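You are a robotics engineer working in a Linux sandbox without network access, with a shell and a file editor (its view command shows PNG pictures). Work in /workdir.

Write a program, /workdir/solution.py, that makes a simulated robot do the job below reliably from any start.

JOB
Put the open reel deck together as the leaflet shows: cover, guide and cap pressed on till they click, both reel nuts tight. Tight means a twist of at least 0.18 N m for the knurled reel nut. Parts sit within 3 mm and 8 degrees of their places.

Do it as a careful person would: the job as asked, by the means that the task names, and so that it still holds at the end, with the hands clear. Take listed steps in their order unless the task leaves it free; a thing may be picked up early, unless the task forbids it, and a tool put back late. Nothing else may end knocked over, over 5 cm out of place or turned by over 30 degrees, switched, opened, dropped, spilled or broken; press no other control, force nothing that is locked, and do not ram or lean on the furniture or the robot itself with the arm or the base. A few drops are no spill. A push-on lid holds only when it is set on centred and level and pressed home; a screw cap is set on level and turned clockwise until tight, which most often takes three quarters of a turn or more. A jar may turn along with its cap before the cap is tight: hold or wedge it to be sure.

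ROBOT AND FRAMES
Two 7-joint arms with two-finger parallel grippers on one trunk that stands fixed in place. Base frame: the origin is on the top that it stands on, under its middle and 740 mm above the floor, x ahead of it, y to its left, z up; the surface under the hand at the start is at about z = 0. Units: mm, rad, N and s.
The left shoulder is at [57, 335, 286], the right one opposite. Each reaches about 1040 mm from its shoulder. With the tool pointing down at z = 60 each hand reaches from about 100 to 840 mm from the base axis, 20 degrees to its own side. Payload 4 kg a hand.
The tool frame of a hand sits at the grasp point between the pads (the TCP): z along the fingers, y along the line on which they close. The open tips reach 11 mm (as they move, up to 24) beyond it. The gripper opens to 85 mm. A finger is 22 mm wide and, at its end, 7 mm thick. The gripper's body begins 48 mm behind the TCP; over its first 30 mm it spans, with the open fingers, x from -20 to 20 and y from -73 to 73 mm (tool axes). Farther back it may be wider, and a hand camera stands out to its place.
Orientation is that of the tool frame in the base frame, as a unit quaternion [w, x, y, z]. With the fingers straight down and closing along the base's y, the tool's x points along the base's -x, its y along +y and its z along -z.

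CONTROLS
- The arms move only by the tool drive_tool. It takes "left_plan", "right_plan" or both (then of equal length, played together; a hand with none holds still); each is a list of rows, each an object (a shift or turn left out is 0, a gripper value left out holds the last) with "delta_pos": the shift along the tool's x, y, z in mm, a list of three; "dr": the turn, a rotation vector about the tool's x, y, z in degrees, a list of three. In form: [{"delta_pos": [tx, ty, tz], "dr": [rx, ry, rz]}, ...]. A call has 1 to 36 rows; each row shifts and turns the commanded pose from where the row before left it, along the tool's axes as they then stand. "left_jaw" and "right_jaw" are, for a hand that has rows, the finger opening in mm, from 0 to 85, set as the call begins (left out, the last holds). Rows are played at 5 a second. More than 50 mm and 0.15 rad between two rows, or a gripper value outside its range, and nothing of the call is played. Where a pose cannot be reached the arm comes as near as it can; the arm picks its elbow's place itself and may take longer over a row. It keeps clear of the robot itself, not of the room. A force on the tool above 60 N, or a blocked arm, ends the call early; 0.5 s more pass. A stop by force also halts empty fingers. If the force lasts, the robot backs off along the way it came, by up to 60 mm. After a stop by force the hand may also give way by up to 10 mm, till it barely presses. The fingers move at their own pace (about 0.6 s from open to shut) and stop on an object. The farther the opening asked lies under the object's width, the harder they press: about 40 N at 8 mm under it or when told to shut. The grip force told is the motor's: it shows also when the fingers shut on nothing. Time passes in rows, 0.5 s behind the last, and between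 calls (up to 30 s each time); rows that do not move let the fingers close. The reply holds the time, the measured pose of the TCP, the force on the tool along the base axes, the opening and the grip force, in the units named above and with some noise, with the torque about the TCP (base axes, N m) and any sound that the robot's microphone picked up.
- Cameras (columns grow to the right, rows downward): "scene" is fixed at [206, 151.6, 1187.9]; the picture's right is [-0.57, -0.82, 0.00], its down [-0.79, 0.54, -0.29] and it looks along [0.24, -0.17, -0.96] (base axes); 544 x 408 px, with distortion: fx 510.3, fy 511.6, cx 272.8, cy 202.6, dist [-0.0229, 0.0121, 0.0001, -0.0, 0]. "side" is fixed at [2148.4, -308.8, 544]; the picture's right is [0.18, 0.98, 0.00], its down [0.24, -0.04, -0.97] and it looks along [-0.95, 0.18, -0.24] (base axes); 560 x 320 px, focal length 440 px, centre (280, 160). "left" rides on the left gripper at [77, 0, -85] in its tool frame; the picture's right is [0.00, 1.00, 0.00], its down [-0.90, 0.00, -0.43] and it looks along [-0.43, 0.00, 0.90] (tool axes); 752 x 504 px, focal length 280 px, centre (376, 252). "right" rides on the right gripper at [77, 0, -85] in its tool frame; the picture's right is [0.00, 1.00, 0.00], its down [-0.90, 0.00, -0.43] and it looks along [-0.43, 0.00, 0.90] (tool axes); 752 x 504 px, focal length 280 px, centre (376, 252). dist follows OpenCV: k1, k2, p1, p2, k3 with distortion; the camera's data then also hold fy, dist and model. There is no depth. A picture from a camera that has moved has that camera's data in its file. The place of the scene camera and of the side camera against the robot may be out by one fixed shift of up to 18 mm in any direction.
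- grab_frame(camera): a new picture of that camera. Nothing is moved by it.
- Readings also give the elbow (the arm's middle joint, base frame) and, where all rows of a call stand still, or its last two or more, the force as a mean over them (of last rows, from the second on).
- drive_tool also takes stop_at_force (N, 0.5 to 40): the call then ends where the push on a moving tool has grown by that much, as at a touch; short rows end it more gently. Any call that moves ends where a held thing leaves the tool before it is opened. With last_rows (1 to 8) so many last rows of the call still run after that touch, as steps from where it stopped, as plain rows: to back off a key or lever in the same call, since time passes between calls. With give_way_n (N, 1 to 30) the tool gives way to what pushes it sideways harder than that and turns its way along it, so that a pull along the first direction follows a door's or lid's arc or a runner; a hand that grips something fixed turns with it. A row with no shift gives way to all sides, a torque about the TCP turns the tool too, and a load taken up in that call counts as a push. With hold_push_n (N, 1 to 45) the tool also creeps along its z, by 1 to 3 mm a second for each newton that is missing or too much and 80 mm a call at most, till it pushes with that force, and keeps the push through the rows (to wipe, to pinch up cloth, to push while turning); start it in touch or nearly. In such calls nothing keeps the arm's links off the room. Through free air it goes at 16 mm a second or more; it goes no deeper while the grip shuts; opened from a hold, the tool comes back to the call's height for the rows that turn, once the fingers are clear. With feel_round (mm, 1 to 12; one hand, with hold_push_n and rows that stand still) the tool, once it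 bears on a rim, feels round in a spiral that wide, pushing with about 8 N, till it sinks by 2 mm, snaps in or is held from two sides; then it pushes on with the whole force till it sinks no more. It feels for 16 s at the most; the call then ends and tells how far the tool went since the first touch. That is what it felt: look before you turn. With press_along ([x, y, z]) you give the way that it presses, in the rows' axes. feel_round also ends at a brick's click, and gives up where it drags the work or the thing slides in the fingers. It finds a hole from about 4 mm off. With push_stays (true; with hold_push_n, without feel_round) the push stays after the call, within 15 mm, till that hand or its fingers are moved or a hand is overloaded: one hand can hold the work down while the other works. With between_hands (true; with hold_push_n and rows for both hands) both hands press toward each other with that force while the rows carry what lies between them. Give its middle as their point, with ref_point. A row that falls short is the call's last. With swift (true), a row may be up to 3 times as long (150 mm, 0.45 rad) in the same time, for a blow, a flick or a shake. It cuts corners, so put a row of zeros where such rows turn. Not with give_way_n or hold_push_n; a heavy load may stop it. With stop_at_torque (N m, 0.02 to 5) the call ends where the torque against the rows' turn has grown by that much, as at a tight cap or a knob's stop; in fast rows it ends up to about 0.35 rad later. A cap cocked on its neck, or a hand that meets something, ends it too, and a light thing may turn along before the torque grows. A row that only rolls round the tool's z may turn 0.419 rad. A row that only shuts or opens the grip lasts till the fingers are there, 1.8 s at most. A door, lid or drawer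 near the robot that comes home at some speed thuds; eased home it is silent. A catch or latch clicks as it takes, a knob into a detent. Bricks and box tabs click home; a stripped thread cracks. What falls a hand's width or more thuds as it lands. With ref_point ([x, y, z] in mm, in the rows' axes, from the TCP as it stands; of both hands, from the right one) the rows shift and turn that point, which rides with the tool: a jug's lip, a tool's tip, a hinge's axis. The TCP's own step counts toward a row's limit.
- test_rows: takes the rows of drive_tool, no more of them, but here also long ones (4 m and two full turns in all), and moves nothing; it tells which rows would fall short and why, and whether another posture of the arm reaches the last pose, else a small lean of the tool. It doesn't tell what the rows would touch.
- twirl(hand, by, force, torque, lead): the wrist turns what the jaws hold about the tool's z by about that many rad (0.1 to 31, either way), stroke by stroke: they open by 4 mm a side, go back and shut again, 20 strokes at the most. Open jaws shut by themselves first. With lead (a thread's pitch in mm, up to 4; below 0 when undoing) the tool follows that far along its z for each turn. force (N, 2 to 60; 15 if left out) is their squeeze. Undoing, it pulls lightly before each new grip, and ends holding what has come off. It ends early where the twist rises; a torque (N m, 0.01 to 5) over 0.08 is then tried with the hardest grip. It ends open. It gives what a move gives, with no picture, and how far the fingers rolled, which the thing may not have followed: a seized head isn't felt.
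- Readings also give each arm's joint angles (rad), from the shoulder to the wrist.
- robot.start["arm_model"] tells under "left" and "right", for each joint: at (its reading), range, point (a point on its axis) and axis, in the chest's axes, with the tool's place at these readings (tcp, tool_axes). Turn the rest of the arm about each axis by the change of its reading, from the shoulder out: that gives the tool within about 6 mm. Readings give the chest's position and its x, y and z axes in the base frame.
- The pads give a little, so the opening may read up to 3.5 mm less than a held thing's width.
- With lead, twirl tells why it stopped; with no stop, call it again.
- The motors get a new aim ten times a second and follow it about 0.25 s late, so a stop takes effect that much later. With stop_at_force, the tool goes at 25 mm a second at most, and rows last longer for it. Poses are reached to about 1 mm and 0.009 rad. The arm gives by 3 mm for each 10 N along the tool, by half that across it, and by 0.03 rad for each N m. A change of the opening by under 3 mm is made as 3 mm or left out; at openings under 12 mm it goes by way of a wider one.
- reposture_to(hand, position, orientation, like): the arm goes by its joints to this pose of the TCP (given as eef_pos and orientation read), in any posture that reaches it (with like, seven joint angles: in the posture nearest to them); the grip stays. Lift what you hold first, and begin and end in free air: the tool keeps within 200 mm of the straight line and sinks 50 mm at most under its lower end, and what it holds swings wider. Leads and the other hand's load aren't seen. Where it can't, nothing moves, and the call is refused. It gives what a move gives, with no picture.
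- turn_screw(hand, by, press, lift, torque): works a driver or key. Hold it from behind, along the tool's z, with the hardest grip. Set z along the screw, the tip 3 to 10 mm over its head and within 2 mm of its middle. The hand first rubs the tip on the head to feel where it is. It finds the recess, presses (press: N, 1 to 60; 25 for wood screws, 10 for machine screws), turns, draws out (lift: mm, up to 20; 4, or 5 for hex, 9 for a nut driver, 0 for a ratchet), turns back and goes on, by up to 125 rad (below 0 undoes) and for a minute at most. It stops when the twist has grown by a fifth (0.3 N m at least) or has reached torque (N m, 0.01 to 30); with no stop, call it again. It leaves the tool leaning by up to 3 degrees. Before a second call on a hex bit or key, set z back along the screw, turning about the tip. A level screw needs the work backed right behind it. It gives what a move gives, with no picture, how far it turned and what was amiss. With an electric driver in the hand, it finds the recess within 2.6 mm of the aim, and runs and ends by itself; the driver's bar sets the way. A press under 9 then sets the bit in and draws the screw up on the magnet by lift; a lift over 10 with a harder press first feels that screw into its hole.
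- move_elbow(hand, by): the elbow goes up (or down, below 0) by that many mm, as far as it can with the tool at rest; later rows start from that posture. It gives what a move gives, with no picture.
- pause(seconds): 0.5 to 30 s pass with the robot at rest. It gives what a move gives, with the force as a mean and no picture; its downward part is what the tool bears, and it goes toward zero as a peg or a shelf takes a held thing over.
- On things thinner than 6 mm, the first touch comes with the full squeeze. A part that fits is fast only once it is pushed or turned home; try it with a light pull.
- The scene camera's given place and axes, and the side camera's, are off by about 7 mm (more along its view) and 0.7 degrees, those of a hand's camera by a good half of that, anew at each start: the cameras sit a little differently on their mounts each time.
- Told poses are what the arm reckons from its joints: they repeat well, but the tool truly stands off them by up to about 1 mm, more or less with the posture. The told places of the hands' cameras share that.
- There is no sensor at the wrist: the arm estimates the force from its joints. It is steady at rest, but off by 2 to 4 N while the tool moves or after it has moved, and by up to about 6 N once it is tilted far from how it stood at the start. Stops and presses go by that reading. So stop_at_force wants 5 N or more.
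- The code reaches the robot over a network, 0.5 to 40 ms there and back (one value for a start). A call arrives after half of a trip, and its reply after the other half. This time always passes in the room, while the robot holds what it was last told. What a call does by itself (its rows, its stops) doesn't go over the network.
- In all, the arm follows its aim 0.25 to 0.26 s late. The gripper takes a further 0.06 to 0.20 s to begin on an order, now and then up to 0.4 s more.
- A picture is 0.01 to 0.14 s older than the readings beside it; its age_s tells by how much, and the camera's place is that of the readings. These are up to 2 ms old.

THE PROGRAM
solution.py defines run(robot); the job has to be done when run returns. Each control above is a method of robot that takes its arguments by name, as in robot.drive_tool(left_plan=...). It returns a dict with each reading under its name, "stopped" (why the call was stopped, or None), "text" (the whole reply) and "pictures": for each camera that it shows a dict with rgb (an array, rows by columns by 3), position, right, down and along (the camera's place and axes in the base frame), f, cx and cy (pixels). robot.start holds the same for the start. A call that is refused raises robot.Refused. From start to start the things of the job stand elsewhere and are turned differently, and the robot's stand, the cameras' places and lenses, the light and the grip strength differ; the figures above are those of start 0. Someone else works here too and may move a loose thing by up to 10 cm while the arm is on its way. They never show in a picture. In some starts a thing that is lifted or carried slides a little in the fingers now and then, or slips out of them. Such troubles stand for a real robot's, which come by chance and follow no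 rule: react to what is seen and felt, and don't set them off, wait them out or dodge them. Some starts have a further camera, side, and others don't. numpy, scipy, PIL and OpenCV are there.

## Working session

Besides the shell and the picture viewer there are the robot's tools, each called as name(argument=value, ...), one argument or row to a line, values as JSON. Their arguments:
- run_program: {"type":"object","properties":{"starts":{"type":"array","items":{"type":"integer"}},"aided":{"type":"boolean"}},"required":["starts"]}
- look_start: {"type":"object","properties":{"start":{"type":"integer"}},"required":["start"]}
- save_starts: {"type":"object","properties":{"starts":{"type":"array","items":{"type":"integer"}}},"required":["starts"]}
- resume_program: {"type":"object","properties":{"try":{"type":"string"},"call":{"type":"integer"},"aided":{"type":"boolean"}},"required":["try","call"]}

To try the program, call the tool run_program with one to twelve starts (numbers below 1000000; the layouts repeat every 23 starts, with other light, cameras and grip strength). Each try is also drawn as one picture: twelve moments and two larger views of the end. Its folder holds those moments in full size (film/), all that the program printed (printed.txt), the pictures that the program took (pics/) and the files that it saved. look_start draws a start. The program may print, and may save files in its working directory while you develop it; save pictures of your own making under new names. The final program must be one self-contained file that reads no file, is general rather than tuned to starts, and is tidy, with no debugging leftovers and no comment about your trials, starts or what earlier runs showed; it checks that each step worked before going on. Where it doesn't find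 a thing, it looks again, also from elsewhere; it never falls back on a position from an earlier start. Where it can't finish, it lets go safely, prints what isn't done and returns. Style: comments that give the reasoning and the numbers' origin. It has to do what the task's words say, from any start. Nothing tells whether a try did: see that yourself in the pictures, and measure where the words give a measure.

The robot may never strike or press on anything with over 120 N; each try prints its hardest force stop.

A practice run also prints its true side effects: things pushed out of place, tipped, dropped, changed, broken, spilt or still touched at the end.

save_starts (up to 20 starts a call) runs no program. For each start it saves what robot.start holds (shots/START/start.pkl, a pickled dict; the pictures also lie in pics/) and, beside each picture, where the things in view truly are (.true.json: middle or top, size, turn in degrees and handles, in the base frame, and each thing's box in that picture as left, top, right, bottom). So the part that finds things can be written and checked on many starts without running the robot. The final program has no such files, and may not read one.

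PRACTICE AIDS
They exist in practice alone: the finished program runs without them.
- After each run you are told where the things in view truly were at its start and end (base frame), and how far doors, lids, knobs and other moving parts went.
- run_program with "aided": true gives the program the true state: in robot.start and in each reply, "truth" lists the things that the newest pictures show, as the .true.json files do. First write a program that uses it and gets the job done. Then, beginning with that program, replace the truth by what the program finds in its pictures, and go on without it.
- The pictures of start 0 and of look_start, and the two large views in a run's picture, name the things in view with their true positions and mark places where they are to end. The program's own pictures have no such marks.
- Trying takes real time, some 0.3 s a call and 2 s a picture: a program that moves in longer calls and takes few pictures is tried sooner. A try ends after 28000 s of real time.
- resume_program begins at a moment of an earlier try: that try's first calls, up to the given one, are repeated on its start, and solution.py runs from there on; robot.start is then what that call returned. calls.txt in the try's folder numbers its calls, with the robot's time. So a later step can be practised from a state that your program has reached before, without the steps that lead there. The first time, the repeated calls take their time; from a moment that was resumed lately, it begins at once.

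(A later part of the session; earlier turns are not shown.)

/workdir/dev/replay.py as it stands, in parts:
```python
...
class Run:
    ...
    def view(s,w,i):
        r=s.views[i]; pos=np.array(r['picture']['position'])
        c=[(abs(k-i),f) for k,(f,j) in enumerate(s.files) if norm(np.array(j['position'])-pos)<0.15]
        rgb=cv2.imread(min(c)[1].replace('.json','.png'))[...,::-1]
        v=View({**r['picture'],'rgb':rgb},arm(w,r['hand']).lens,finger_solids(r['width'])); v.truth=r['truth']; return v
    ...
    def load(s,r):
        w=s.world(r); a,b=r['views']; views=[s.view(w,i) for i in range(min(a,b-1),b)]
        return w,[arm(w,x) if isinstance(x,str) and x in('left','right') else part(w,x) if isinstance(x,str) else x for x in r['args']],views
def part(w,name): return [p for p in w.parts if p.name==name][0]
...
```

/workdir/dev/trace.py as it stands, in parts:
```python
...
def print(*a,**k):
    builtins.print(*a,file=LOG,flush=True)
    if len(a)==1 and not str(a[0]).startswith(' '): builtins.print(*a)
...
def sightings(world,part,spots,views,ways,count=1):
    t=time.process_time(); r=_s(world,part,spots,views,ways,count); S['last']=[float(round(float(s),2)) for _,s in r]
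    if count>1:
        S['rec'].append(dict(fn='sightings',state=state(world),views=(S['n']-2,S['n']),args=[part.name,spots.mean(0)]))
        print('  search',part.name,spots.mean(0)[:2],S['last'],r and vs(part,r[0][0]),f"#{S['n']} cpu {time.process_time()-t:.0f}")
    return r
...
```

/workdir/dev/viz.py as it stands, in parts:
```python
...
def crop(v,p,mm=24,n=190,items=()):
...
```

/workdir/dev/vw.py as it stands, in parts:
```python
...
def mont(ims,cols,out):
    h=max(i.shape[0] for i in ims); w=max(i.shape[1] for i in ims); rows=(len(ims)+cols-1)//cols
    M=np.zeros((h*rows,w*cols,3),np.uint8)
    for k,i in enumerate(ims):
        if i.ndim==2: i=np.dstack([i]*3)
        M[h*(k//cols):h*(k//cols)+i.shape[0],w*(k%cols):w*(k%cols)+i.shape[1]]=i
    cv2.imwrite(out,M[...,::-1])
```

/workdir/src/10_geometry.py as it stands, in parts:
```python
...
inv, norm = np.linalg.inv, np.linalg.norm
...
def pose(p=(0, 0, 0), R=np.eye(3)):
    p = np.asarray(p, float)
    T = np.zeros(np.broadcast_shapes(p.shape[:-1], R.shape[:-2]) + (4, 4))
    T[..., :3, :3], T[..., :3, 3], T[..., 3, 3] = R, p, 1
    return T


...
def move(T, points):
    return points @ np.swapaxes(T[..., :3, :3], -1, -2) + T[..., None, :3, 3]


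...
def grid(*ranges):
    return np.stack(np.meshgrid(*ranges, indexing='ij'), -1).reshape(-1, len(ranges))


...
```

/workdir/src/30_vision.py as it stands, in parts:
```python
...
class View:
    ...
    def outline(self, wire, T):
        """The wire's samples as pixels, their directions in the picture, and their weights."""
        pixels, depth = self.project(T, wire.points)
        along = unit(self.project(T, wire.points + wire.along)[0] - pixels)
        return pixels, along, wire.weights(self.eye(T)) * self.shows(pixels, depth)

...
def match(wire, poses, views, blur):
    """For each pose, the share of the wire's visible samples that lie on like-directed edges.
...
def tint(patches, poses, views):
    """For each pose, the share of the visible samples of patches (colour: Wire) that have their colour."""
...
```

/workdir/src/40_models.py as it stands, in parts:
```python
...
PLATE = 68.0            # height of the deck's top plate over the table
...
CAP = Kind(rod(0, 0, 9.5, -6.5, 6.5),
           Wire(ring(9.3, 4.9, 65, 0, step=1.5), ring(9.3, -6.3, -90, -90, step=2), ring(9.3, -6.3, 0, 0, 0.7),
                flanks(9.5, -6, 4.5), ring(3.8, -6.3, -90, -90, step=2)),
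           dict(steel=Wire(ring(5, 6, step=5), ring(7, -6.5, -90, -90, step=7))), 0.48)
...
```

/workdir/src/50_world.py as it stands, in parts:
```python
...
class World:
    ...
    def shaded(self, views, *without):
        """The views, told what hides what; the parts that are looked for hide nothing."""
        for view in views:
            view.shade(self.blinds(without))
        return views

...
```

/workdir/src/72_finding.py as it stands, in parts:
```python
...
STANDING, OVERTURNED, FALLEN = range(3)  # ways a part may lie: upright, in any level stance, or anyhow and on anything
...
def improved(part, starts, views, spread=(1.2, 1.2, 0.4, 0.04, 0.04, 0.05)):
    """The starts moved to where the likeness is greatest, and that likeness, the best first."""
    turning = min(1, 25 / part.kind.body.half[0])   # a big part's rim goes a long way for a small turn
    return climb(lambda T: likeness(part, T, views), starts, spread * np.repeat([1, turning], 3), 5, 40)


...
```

View /workdir/dbg.png

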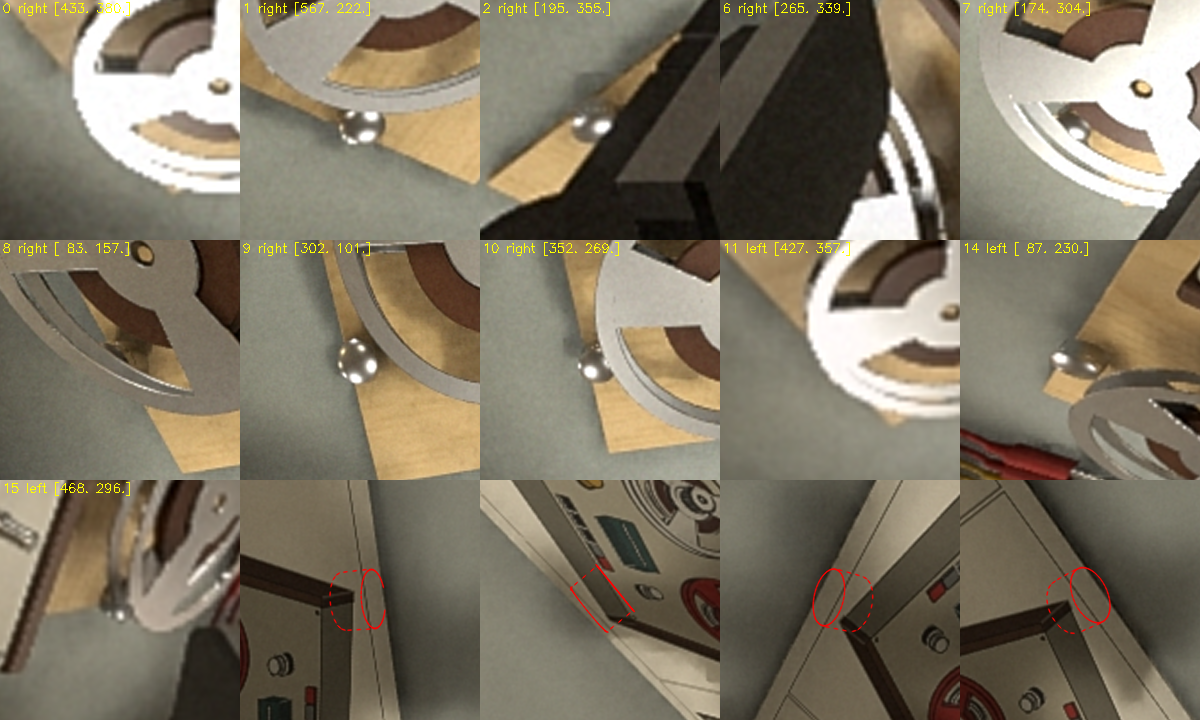

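```bash
cd /workdir && cat src/30_vision.py && cat src/40_models.py
```

```text
# ---------------------------------------------------------------------------
# Vision. Things are found by laying wire models of them on the pictures' edges,
# which light and colour cast hardly change.
# ---------------------------------------------------------------------------

class Wire:
    """Samples along a thing's edges. A row holds a point, the edge's direction there, the
    normals of the two faces that meet in it, and its weight when both faces are in view: low
    for a crease between like colours. On the outline it weighs 1."""

    def __init__(self, *pieces):
        self.rows = np.vstack(pieces).astype(np.float32)
        self.points, self.along = self.rows[:, 0:3], self.rows[:, 3:6]

    def thinned(self, count):
        return Wire(self.rows[::max(1, len(self.rows) // count)])

    def weights(self, eye):
        """How much each sample counts from eye, which is given in the thing's own frame."""
        first, second = (eye @ n.T > (self.points * n).sum(1)
                         for n in (self.rows[:, 6:9], self.rows[:, 9:12]))
        return (first ^ second) + self.rows[:, 12] * (first & second)


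def wire_rows(points, along, first, second, weight):
    return np.hstack([np.broadcast_to(a, (len(points), np.shape(a)[-1]))
                      for a in (points, along, first, second, [weight])])


def line(a, b, first=Z, second=Z, weight=1.0, step=4.0):
    a, b = np.array(a, float), np.array(b, float)
    n = max(2, round(norm(b - a) / step))
    return wire_rows(a + (np.arange(n)[:, None] + 0.5) / n * (b - a), unit(b - a), first, second, weight)


def ring(radius, z, first=90, second=90, weight=1.0, at=(0, 0), arc=(0, 360), step=3.0):
    """A circle round the z axis; the faces' normals are given as degrees above the level."""
    n = max(6, round(radius * (arc[1] - arc[0]) * DEG / step))
    a = (arc[0] + (np.arange(n) + 0.5) / n * (arc[1] - arc[0])) * DEG
    out = np.column_stack([np.cos(a), np.sin(a), 0 * a])
    faces = [np.cos(e * DEG) * out + np.sin(e * DEG) * Z for e in (first, second)]
    return wire_rows(radius * out + (*at, z), np.cross(Z, out), *faces, weight)


def flanks(radius, z0, z1):
    """A cylinder's side as 24 upright lines, of which only the two on the outline count."""
    def out(degrees):
        return np.array([np.cos(degrees * DEG), np.sin(degrees * DEG), 0])
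    return np.vstack([line(radius * out(a) + z0 * Z, radius * out(a) + z1 * Z,
                           out(a - 7.5), out(a + 7.5), 0) for a in range(0, 360, 15)])


def rectangle(x0, x1, y0, y1, z=0.0, step=4.0, face=None, weight=1.0):
    """A flat mark; or, with face, the edges between that face and the four sides."""
    corners = [(x0, y0, z), (x1, y0, z), (x1, y1, z), (x0, y1, z)]
    return np.vstack([line(corners[i], corners[(i + 1) % 4], Z if face is None else face,
                           Z if face is None else side, weight, step)
                      for i, side in enumerate((-Y, X, Y, -X))])


def block(x0, x1, y0, y1, z0, z1, step=4.0, weight=0.0):
    """All twelve edges of a box."""
    uprights = [line((x, y, z0), (x, y, z1), sx * X, sy * Y, weight, step)
                for x, sx in ((x0, -1), (x1, 1)) for y, sy in ((y0, -1), (y1, 1))]
    return np.vstack([rectangle(x0, x1, y0, y1, z1, step, Z, weight),
                      rectangle(x0, x1, y0, y1, z0, step, -Z, weight), *uprights])


class View:
    """One picture, with its camera and what is worked out from it."""

    COARSE = 4      # the map of what hides what has a quarter of the picture's resolution

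    def __init__(self, picture, lens=None, own=()):
        self.K = np.array([[picture['f'], 0, picture['cx']],
                           [0, picture.get('fy', picture['f']), picture['cy']], [0, 0, 1]])
        self.rgb = np.ascontiguousarray(picture['rgb'])
        if 'dist' in picture:
            self.rgb = cv2.undistort(self.rgb, self.K, np.asarray(picture['dist'], float))
        self.told = frame(picture['position'], picture['along'], picture['right'])
        self.lens, self.own = lens or Lens(), own
        self.fields, self.hidden_from = {}, None
        self.shade([])

    @property
    def T(self):
        return self.told @ self.lens.mount

    def shade(self, solids):
        """Note for each pixel the depth from which these solids, or the own hand, hide things."""
        rows, columns = (np.arange(0, n + self.COARSE, self.COARSE) for n in self.rgb.shape[:2])
        pixels = grid(rows, columns, [1])[:, [1, 0, 2]]
        rays = pixels @ inv(self.K).T @ self.T[:3, :3].T
        depth = np.full(len(rays), 1e4)
        for solid in [*solids, *(s.moved(self.told @ inv(CAMERA_IN_TOOL)) for s in self.own)]:
            depth = np.minimum(depth, solid.entry(self.T[:3, 3], rays) + 3)
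        depth = depth.reshape(len(rows), len(columns)).astype(np.float32)
        depth[[0, -2, -1]] = depth[:, [0, -2, -1]] = 0
        self.hidden_from = cv2.erode(depth, np.ones((3, 3)))

    def gradients(self):
        """Colour gradients along x and y as shares of the brightness around, and their noise."""
        image = cv2.GaussianBlur(self.rgb.astype(np.float32), (0, 0), 0.7)
        level = cv2.GaussianBlur(image.mean(2), (0, 0), 6)[..., None] + 30
        gx, gy = (cv2.Scharr(image, -1, dx, 1 - dx) / (32 * level) for dx in (1, 0))
        return gx, gy, max(0.008, 2.5 * np.median(np.hypot(gx, gy)[::5, ::5].max(2)))

    def field(self, blur):
        """Thin edges as doubled-angle directions, spread over blur pixels; 1 on an edge."""
        if blur not in self.fields:
            gx, gy, noise = self.gradients()
            edges = cv2.Canny(*(np.int16(g * 1e4) for g in (gx, gy)), noise * 1e4, noise * 1.5e4,
                              L2gradient=True) > 0
            along = np.dstack([(gy * gy - gx * gx).sum(2), -2 * (gx * gy).sum(2)])
            along *= (edges / (norm(along, axis=2) + 3 * noise ** 2))[..., None]
            spread = cv2.GaussianBlur(along, (0, 0), blur) * blur * 2.5
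            self.fields[blur] = (spread / np.maximum(1, norm(spread, axis=2))[..., None]).astype(np.float16)
        return self.fields[blur].astype(np.float32)

    def colours(self):
        """How well each pixel fits each class of colour, from 0 to 1. Colours are taken against
        the deck's plate; the bounds lie midway between what the parts, boards and table show."""
        if 'colours' not in self.fields:
            image = cv2.GaussianBlur(self.rgb.astype(np.float32), (0, 0), 1) * self.lens.gains.astype(np.float32)
            red, green, blue = np.log(image + 0.05).transpose(2, 0, 1)
            light, ruddy, golden = image.mean(2), red - green, green - blue

            def above(value, bound, width):
                return np.clip((value - bound) / width + 0.5, 0, 1)
            grey = above(0.3, ruddy, 0.15) * above(ruddy, -0.12, 0.1) * above(0.35, golden, 0.25)
            classes = dict(teal=above(-0.05, ruddy, 0.1), dark=grey * above(0.52, light, 0.25),
                           steel=grey * above(light, 0.36, 0.15), red=above(ruddy, 0.6, 0.3),
                           brass=above(golden, 0.36, 0.2) * above(0.5, ruddy, 0.2))
            self.fields['colours'] = {name: np.uint8(255 * fit) for name, fit in classes.items()}
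        return self.fields['colours']

    def project(self, T, points):
        """Pixels and depths of points that are given in the frames T."""
        M = (self.K @ (inv(self.T) @ T)[..., :3, :]).astype(np.float32 if T.ndim > 2 else float)
        seen = points @ np.swapaxes(M[..., :3], -1, -2) + M[..., None, :, 3]
        return seen[..., :2] / np.maximum(seen[..., 2:], 1), seen[..., 2]

    @staticmethod
    def sample(image, pixels):
        flat = np.clip(pixels, -9, 9999).reshape(-1, pixels.shape[-2], 2).astype(np.float32)
        return cv2.remap(image, flat, None, cv2.INTER_LINEAR).reshape(pixels.shape[:-1] + image.shape[2:])

    def shows(self, pixels, depth):
        return (depth > 20) & (depth < self.sample(self.hidden_from, pixels / self.COARSE))

    def outline(self, wire, T):
        """The wire's samples as pixels, their directions in the picture, and their weights."""
        pixels, depth = self.project(T, wire.points)
        along = unit(self.project(T, wire.points + wire.along)[0] - pixels)
        return pixels, along, wire.weights(self.eye(T)) * self.shows(pixels, depth)

    def eye(self, T):
        """The camera's place in the frames T."""
        return ((self.T[:3, 3] - T[..., :3, 3])[..., None] * T[..., :3, :3]).sum(-2).astype(np.float32)

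    def pair_up(self, wire, T, reach, gradients):
        """For each sample in view, the picture's edge within reach pixels across it."""
        pixels, along, weight = self.outline(wire, T)
        keep = weight > 0
        if not keep.any():
            return np.zeros((0, 3)), np.zeros((0, 2)), np.zeros((0, 2)), np.zeros(0)
        pixels, along, weight = pixels[keep], along[keep], weight[keep]
        across = along[:, ::-1] * (1, -1)
        offsets = np.arange(-reach - 0.5, reach + 0.6, 0.5)
        probes = pixels[:, None] + offsets[:, None] * across[:, None]
        gx, gy = (self.sample(g, probes) for g in gradients[:2])
        rise, slant = (norm(gx * d[:, :1, None] + gy * d[:, 1:, None], axis=2) for d in (across, along))
        before, here, after = rise[:, :-2], rise[:, 1:-1], rise[:, 2:]
        is_edge = (here >= before) & (here > after) & (here > 1.5 * gradients[2]) & (here > 1.7 * slant[:, 1:-1])
        merit = is_edge * np.sqrt(here) * np.exp(-(offsets[1:-1] / reach) ** 2)
        best = np.arange(len(merit)), merit.argmax(1)
        fraction = 0.5 * (before - after)[best] / np.minimum((before - 2 * here + after)[best], -1e-9)
        found = pixels + (offsets[1:-1][best[1]] + 0.5 * np.clip(fraction, -1, 1))[:, None] * across
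        return wire.points[keep], found, across, weight * np.where(is_edge[best], 1, -1)


class Lens:
    """What is learnt about one camera: how it sits on its mount, and its colour cast."""

    def __init__(self):
        self.mount, self.gains = np.eye(4), np.full(3, 1 / 150)


def match(wire, poses, views, blur):
    """For each pose, the share of the wire's visible samples that lie on like-directed edges.
    Hits count only as far as they run in several directions, or any straight edge would pass for
    a disc seen edge on. A quarter of a view's worth of misses is added, so that a glimpse doesn't
    score high."""
    def all_round(weight, doubled):
        total = weight.sum(1).clip(0)
        return np.sqrt((total ** 2 - (np.einsum('ps,psk->pk', weight, doubled) ** 2).sum(1)).clip(0))
    hits, seen = np.zeros((2, len(poses)))
    for view in views:
        field = view.field(blur)
        for i in range(0, len(poses), 1000):
            pixels, along, weight = view.outline(wire, poses[i:i + 1000])
            x, y = along[..., 0], along[..., 1]
            doubled = np.stack([x * x - y * y, 2 * x * y], -1)
            hits[i:i + 1000] += all_round(weight * np.einsum('psk,psk->ps', view.sample(field, pixels), doubled), doubled)
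            seen[i:i + 1000] += all_round(weight, doubled)
    return hits / (seen + 0.25 * wire.weights(np.array([200, 0, 400], np.float32)).sum())


def tint(patches, poses, views):
    """For each pose, the share of the visible samples of patches (colour: Wire) that have their colour."""
    hits, seen = np.zeros((2, len(poses)))
    for view, (colour, patch), i in itertools.product(views, patches.items(), range(0, len(poses), 4000)):
        pixels, depth = view.project(poses[i:i + 4000], patch.points)
        weight = patch.weights(view.eye(poses[i:i + 4000])) * view.shows(pixels, depth)
        hits[i:i + 4000] += (weight * view.sample(view.colours()[colour], pixels)).sum(1) / 255
        seen[i:i + 4000] += weight.sum(1)
    return hits / (seen + 0.5)


def climb(score, starts, spread, rounds=6, tries=60):
    """Improve each start by random steps (six spreads: mm and rad) that shrink round by round."""
    random, best = np.random.default_rng(0), np.array(starts)
    for k in range(rounds):
        steps = random.normal(size=(len(best), tries, 6)) * spread * 0.7 ** k
        steps[:, 0] = 0
        poses = nudge(best[:, None], steps)
        scores = score(poses.reshape(-1, 4, 4)).reshape(len(best), tries)
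        best = poses[np.arange(len(best)), scores.argmax(1)]
    order = np.argsort(-scores.max(1))
    return best[order], scores.max(1)[order]


def refine(wire, T, views, spread, reaches=(4, 2.5, 1.5), lens=None, as_seen=None):
    """Fit the pose to a fraction of a pixel, T with that spread being the belief beforehand;
    with lens, fit that camera's mount as well (the task gives it about 4 mm and 0.4 degrees);
    as_seen may tell, view by view, where to look for the edges at first.
    Returns the pose and the share of the visible samples that end within a pixel of an edge."""
    spread = np.r_[spread, [4, 4, 8, 0.01, 0.01, 0.01] if lens else []] + 1e-6
    x, mount = np.zeros(len(spread)), lens.mount if lens else None
    gradients = [view.gradients() for view in views]

    def misfit(x):
        if lens:
            lens.mount = mount @ nudge(np.eye(4), x[6:])
        now = nudge(T, x[:6])
        return np.concatenate([((view.project(now, points)[0] - found) * across).sum(1)
                               for view, (points, found, across, _) in zip(views, pairs)])

    for reach in reaches:
        guesses, as_seen = as_seen or [nudge(T, x[:6])] * len(views), None
        pairs = [v.pair_up(wire, guess, min(reach, 5), g) for v, guess, g in zip(views, guesses, gradients)]
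        weight = np.concatenate([p[3] for p in pairs])
        for _ in range(3):
            error = misfit(x)
            J = np.column_stack([(misfit(x + d) - error) / 1e-3 for d in np.diag(spread) * 1e-3])
            trust = np.maximum(weight, 0) / (1 + (3 * error / reach) ** 2) ** 2
            x = x - spread * np.linalg.solve(J.T * trust @ J + np.eye(len(x)), J.T * trust @ error + x / spread)
        error = misfit(x)
    return nudge(T, x[:6]), np.maximum(weight, 0) @ (np.abs(error) < 1) / (np.abs(weight).sum() + 3)


# ---------------------------------------------------------------------------
# The things of the job, as measured on them (mm). The deck's frame has x to the right, y to
# the back and its origin in the middle of the top plate; a part's origin is its centre.
# ---------------------------------------------------------------------------

PLATE = 68.0            # height of the deck's top plate over the table
BOARD = 9.0             # thickness of the two boards
SUPPLY, TAKE_UP, GUIDE_POST, ROLLER_POST, HEADS = (-80, 50), (80, 50), (-85, -56), (78, -64), (0, -53)

DECK_MARKS = [ring(31, 0.9, at=SUPPLY, step=5), ring(31, 0.9, at=TAKE_UP, step=5),              # grey discs
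              rectangle(-133.5, -82.5, -112.5, -87.5, 0.9), rectangle(-136, -80, -115, -85, 0.9),   # meter
              block(-31.6, 31.6, -66.5, -39.4, 0.9, 6.9)]                                       # head plate
DECK_FINE = Wire(*DECK_MARKS)
DECK_WIRE = Wire(*(marks[::2] for marks in DECK_MARKS), rectangle(-54, 54, -116, -100.3, 3, 8),
                 *(line((x, -122, 2), (x, 125, 2), step=10) for x in (-165, -152, 152, 165)),
                 *(line((-152, y, 0), (152, y, 0), step=14) for y in (-122, 125)))
DECK_BODY = [box(-165, 165, -126, 129, -PLATE, 0), box(-165, -152, -126, 129, 0, 4),
             box(152, 165, -126, 129, 0, 4)]
DECK_FITTINGS = [box(-58, 58, -120, -96, 0, 12),                # the keys, with room to spare
                 box(-32, 32, -67, -39, 0, 15), rod(67, -50, 3.5, 0, 15)]           # heads, capstan
POSTS = {SUPPLY: rod(*SUPPLY, 4.5, 0, 38), TAKE_UP: rod(*TAKE_UP, 4.5, 0, 38),
         GUIDE_POST: rod(*GUIDE_POST, 4, 0, 14), ROLLER_POST: rod(*ROLLER_POST, 4.5, 0, 22.5)}

# A board's frame lies on the table; its reel sits on a post toward its +y end.
BOARD_WIRE = Wire(block(-95, 95, -155, 155, 0, BOARD, step=10))
BOARD_BODY = box(-95, 95, -155, 155, 0, BOARD)
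BOARD_POSTS = [rod(0, 75, 13, 0, 44), rod(0, 75, 4.5, 0, 54),
               *(rod(x, y, 4, 0, 18) for x, y in ((-45.5, -38), (45.5, -38), (-45.5, -114), (59, -114)))]
REEL_STAND = (0, 75, 50)

# The leaflet leans back on its stand; the arms have to pass over its top edge.
LEAFLET_CORNERS = [(-210, -95, 2), (210, -95, 2), (210, 58, 264), (-210, 58, 264)]
LEAFLET_WIRE = Wire(*(line(LEAFLET_CORNERS[i - 1], LEAFLET_CORNERS[i], Z, -Y, step=20) for i in range(4)))
LEAFLET_BODY = [link(-93, 0, 62, 264, 212, 6), box(-212, 212, -95, 100, 0, 8)]

# The camera pole between the arms, with the lever of its clamp.
POLE = [rod(0, 0, 60, 0, 1200), box(-100, 115, -35, 35, 0, 145)]


def reel_wire():
    """The upper flange with its three windows; spokes point to 90, 210 and 330 degrees."""
    rows = [ring(63.5, 6, 90, 0, step=7), ring(63.5, -6, 0, 0, step=7), ring(4.5, 6)]
    window = np.vstack([ring(54.5, 6, arc=(-11, 71), step=6), ring(20.5, 6, arc=(-2, 62)),
                        *(line(*(place(turn(Z, a * DEG), r, side * half, 6) for r, half in ((19, 9.5), (51, 17))))
                          for a, side in ((-30, 1), (90, -1)))])
    for k in range(3):
        R = turn(Z, k * 120 * DEG)[:3, :3]
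        rows.append(np.column_stack([window[:, :12].reshape(-1, 3).dot(R.T).reshape(-1, 12), window[:, 12]]))
    return Wire(*rows)


REEL_WIRE = reel_wire()


class Kind:
    """A sort of part: its body, its edges, its patches of colour and the score that these usually
    reach on it; the most pitch (degrees) of a grip in which it can be fitted, and the turns about
    its axis in which it may end."""

    def __init__(self, body, wire, patches, usual, width=None, either_way_up=False, most_pitch=45,
                 turns=range(0, 360, 15)):
        self.body, self.wire, self.patches, self.usual = body, wire, patches, usual
        self.either_way_up, self.most_pitch, self.turns = either_way_up, most_pitch, turns
        self.width, self.height = width or 2 * body.half[1], 2 * body.half[2]
        self.least_width = self.width - 5       # the pads give by up to 3.5 mm
        self.balls = as_balls(body.skin(max(5, body.half[0] / 5)))

    def opening(self, width, tight):
        """The opening at which the fingers pass a part of that width; a reel's window leaves little room."""
        return min(85, width + (7 if tight or self is REEL else 16))


def turned(radius, half, *details, crease=0.5):
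    """The wire of a cylinder, with further details."""
    return Wire(ring(radius, half, 90, 0, crease), ring(radius, -half, -90, 0, crease),
                flanks(radius, -half, half), *details)


def on_faces(radius, half, step=3.0):
    return np.vstack([ring(radius, half, step=step), ring(radius, -half, -90, -90, step=step)])


def on_side(radius, z):
    return ring(radius, z, 0, 0, step=8)


COVER = Kind(box(-35.5, 35.5, -17.5, 17.5, -12, 12),
             Wire(block(-35.2, 35.2, -17.3, 17.3, -12, 12, weight=0.5),
                  rectangle(-28, 28, -1.6, 1.6, 12, weight=0.5),                            # the stripe on top
                  *(line((-32, y, -12), (32, y, -12), -Z, -Z, 0.5) for y in (-14.3, 14.3))),  # the walls, from below
             dict(teal=Wire(*(line(a - 30 * X, a + 30 * X, n, n, step=15) for n in (Z, -Z, Y, -Y)
                              for a in (n * (0, 17.5, 12) + np.cross(n, X) * s * (0, 10, 6) for s in (1, -1))))),
             0.6, most_pitch=15, turns=(0, 180))
ROLLER = Kind(rod(0, 0, 13, -7, 7), turned(12.9, 6.6, on_faces(4.4, 6.8), on_faces(6.7, 7), crease=0.2),
              dict(dark=Wire(on_faces(10, 7, 8), on_side(13, 0))), 0.72, either_way_up=True)
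GUIDE = Kind(rod(0, 0, 12, -9, 9),
             Wire(ring(11.9, 8.8, 90, 0, 0.6), ring(11.9, -8.7, -90, 0, 0.6), ring(11.8, 5, 0, 0, 0.5),
                  ring(11.8, -5, 0, 0, 0.5), flanks(10, -4, 4)),
             dict(brass=Wire(on_faces(8, 9, 8), on_side(10, 0))), 0.52)
CAP = Kind(rod(0, 0, 9.5, -6.5, 6.5),
           Wire(ring(9.3, 4.9, 65, 0, step=1.5), ring(9.3, -6.3, -90, -90, step=2), ring(9.3, -6.3, 0, 0, 0.7),
                flanks(9.5, -6, 4.5), ring(3.8, -6.3, -90, -90, step=2)),
           dict(steel=Wire(ring(5, 6, step=5), ring(7, -6.5, -90, -90, step=7))), 0.48)
PLATTER = Kind(rod(0, 0, 26, -7, 7), turned(25.8, 6.7, on_faces(4.6, 7, 2)),
               dict(dark=Wire(on_faces(12, 7, 12), on_faces(22, 7, 14))), 0.68, either_way_up=True)
NUT = Kind(rod(0, 0, 14, -8.5, 8.5),
           Wire(ring(12.3, 8.1, 90, 0, 0.7), ring(13.8, -8.3, -90, 0, 0.6), ring(12.6, -4, 0, 0), flanks(12.7, -4, 8),
                on_faces(3.3, 8, 1.5)),
           dict(steel=Wire(ring(8, 8.5, step=5)), dark=Wire(ring(9, -8.5, -90, -90, step=6), on_side(13.5, -6.3))),
           0.66, width=25, most_pitch=0)
REEL = Kind(rod(0, 0, 63.5, -6, 6), REEL_WIRE, dict(red=Wire(on_faces(59, 6, 15), on_faces(13, 6, 10))),
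            0.68, width=10, either_way_up=True, most_pitch=30, turns=(0, 120, 240))


class Seat:
    """A part's place on the deck: on which post, its underside how high, and whether it clicks.
    Less than entered above that, it is on the post rather than on its tip: a push fit begins to
    bear 1 to 3 mm up, and a nut 6 mm up, where the thread begins."""

    def __init__(self, kind, at, level, post_top, entered=8.0, clicks=False):
        self.T, self.rise = pose((*at, level + kind.height / 2)), post_top - level
        self.entered, self.clicks = entered, clicks


# The leaflet's steps by their numbers; within a step the order is free.
STEPS = [(2, 'head cover', COVER, Seat(COVER, HEADS, 0, 15, 5, clicks=True)),
         (3, 'pinch roller', ROLLER, Seat(ROLLER, ROLLER_POST, 1.5, 22.5)),
         (3, 'tape guide', GUIDE, Seat(GUIDE, GUIDE_POST, 1.5, 14, 6, clicks=True)),
         (4, 'roller cap', CAP, Seat(CAP, ROLLER_POST, 16, 22.5, 3.5, clicks=True)),
         (5, 'supply platter', PLATTER, Seat(PLATTER, SUPPLY, 2, 38)),
         (5, 'take-up platter', PLATTER, Seat(PLATTER, TAKE_UP, 2, 38)),
         (6, 'silver reel', REEL, Seat(REEL, SUPPLY, 16, 38)),
         (6, 'red reel', REEL, Seat(REEL, TAKE_UP, 16, 38)),
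         (7, 'supply nut', NUT, Seat(NUT, SUPPLY, 28, 38)),
         (7, 'take-up nut', NUT, Seat(NUT, TAKE_UP, 28, 38))]
```

```bash
cd /workdir && cat > dev/r2.py <<'E'
exec(open('/workdir/dev/replay.py').read())
R=Run('026_start63')
w,args,views=R.load([r for r in R.rec if r['fn']=='inspect'][0])
cap=part(w,'roller cap'); T0=cap.T; cap.T=None
for side,idx in ((-1,range(7,11)),(1,range(16,20))):
    vs=[R.view(w,i) for i in idx]
    spots=move(w.deck, grid(side * np.arange(170, 545, 4), np.arange(-245, 230, 4), [-PLATE]))
    t=time.process_time(); f=sightings(w,cap,spots,vs,STANDING,5); print(side,[(T[:3,3].round(),round(float(s),2)) for T,s in f],time.process_time()-t)
    if side<0:
        T=pose((160,-92,15.5)); P,s=improved(cap,[T],w.shaded(vs,cap)); print(P[0][:3,3],s)
        for v in vs: print(match(CAP.wire,P,[v],1.2)/CAP.usual, tint(CAP.patches,P,[v]), v.outline(CAP.wire,P[0])[2].sum())
        ims=[crop(v,P[0][:3,3],25,240,[(CAP.wire,P[0],(255,0,0))]) for v in vs]
    else:
        ims+=[crop(v,T0[:3,3],25,240,[(CAP.wire,T0,(255,0,0))]) for v in vs]
print(w.leaflet)
mont(ims,4,'/workdir/dbg.png')
E
python3 dev/r2.py
```

```text
-1 [(array([ 442., -234.,    7.]), 0.51), (array([159., -93.,  15.]), 0.46), (array([238., -63.,  15.]), 0.37), (array([270., -87.,  15.]), 0.35), (array([ 421., -233.,   14.]), 0.34)] 1.717364753
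[159.26 -92.32  16.  ] [0.42]
[0.] [0.] 0.0
[0.] [0.] 0.0
[0.48] [0.92] 47.2
[0.22] [0.89] 28.8
1 [(array([740., 447.,   7.]), 0.48), (array([921., 229.,   5.]), 0.46), (array([931., 212.,   6.]), 0.4), (array([732.,  53.,   6.]), 0.38), (array([709., 310.,  16.]), 0.36)] 1.594105947
[[  0.77  -0.63   0.   270.94]
 [  0.63   0.77   0.   235.88]
 [  0.     0.     1.     0.  ]
 [  0.     0.     0.     1.  ]]
```

View /workdir/dbg.png

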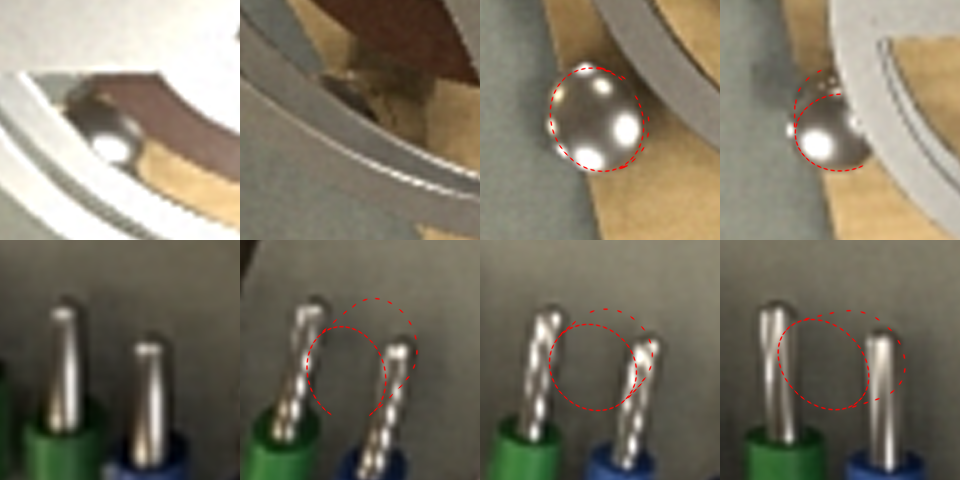

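```bash
cd /workdir && cat > dev/r3.py <<'E'
import re,glob,collections,numpy as np
D=collections.defaultdict(list)
for f in sorted(glob.glob('runs/01[89]*/log.txt')+glob.glob('runs/02*/log.txt')):
    for l in open(f):
        m=re.match(r'  inspect . (.*?) (True|False) \[(.*?)\] n(\d).*true-est \[(.*?)\]',l)
        if m and m[3]:
            e=np.linalg.norm([float(x) for x in m[5].split()]); k=m[1].split()[-1]
            D[k,e<8].append((float(m[3].split(',')[0]),m[2][0],m[4],f.split('/')[1][4:].replace('start','')))
for k in sorted(D):
    v=sorted(D[k]); s=[x[0] for x in v]
    print(k,len(v),np.percentile(s,[0,10,50,90,100]).round(2), v[:5] if k[1] else v[-3:])
E
python3 dev/r3.py
```

```text
('cap', np.False_) 15 [0.21 0.25 0.36 0.44 0.66] [(0.42, 'F', '3', '63'), (0.46, 'F', '4', '63'), (0.66, 'T', '4', '63')]
('cap', np.True_) 82 [0.71 0.83 0.98 1.15 1.29] [(0.71, 'T', '4', '61'), (0.72, 'T', '4', '33'), (0.79, 'T', '4', '37'), (0.79, 'T', '4', '37'), (0.8, 'T', '4', '37')]
('cover', np.False_) 2 [0.38 0.42 0.59 0.76 0.8 ] [(0.38, 'F', '3', '40'), (0.8, 'T', '3', '40')]
('cover', np.True_) 76 [0.82 0.96 1.09 1.19 1.23] [(0.82, 'T', '2', '35'), (0.83, 'T', '2', '29'), (0.9, 'T', '2', '61'), (0.92, 'T', '2', '37'), (0.92, 'T', '2', '38')]
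('guide', np.False_) 1 [0.06 0.06 0.06 0.06 0.06] [(0.06, 'F', '3', '25')]
('guide', np.True_) 73 [0.81 0.88 1.11 1.27 1.32] [(0.81, 'T', '2', '82'), (0.82, 'T', '2', '26'), (0.83, 'T', '2', '33'), (0.83, 'T', '2', '68'), (0.85, 'T', '3', '27')]
('nut', np.False_) 3 [0.29 0.29 0.3  0.32 0.32] [(0.29, 'F', '2', '25'), (0.3, 'F', '2', '25'), (0.32, 'F', '2', '25')]
('nut', np.True_) 111 [0.8  0.85 0.99 1.05 1.14] [(0.8, 'T', '2', '24'), (0.81, 'T', '2', '41'), (0.82, 'T', '2', '23'), (0.82, 'T', '2', '39'), (0.82, 'T', '2', '59')]
('platter', np.False_) 9 [0.07 0.09 0.12 0.31 0.33] [(0.3, 'F', '2', '36'), (0.31, 'F', '2', '36'), (0.33, 'F', '2', '36')]
('platter', np.True_) 112 [0.26 0.83 0.96 1.1  1.2 ] [(0.26, 'F', '2', '36'), (0.3, 'F', '2', '36'), (0.3, 'F', '2', '36'), (0.33, 'F', '2', '36'), (0.81, 'T', '2', '39')]
('reel', np.True_) 96 [0.84 0.95 1.02 1.07 1.12] [(0.84, 'T', '2', '59'), (0.92, 'T', '2', '82'), (0.93, 'T', '2', '23'), (0.93, 'T', '2', '62'), (0.93, 'T', '2', '82')]
('roller', np.False_) 8 [0.02 0.15 0.31 0.41 0.44] [(0.38, 'F', '2', '40'), (0.4, 'F', '2', '40'), (0.44, 'F', '4', '40')]
('roller', np.True_) 62 [0.76 0.85 0.98 1.08 1.12] [(0.76, 'T', '4', '40'), (0.77, 'T', '4', '40'), (0.78, 'T', '4', '40'), (0.8, 'T', '3', '40'), (0.81, 'T', '3', '40')]
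```

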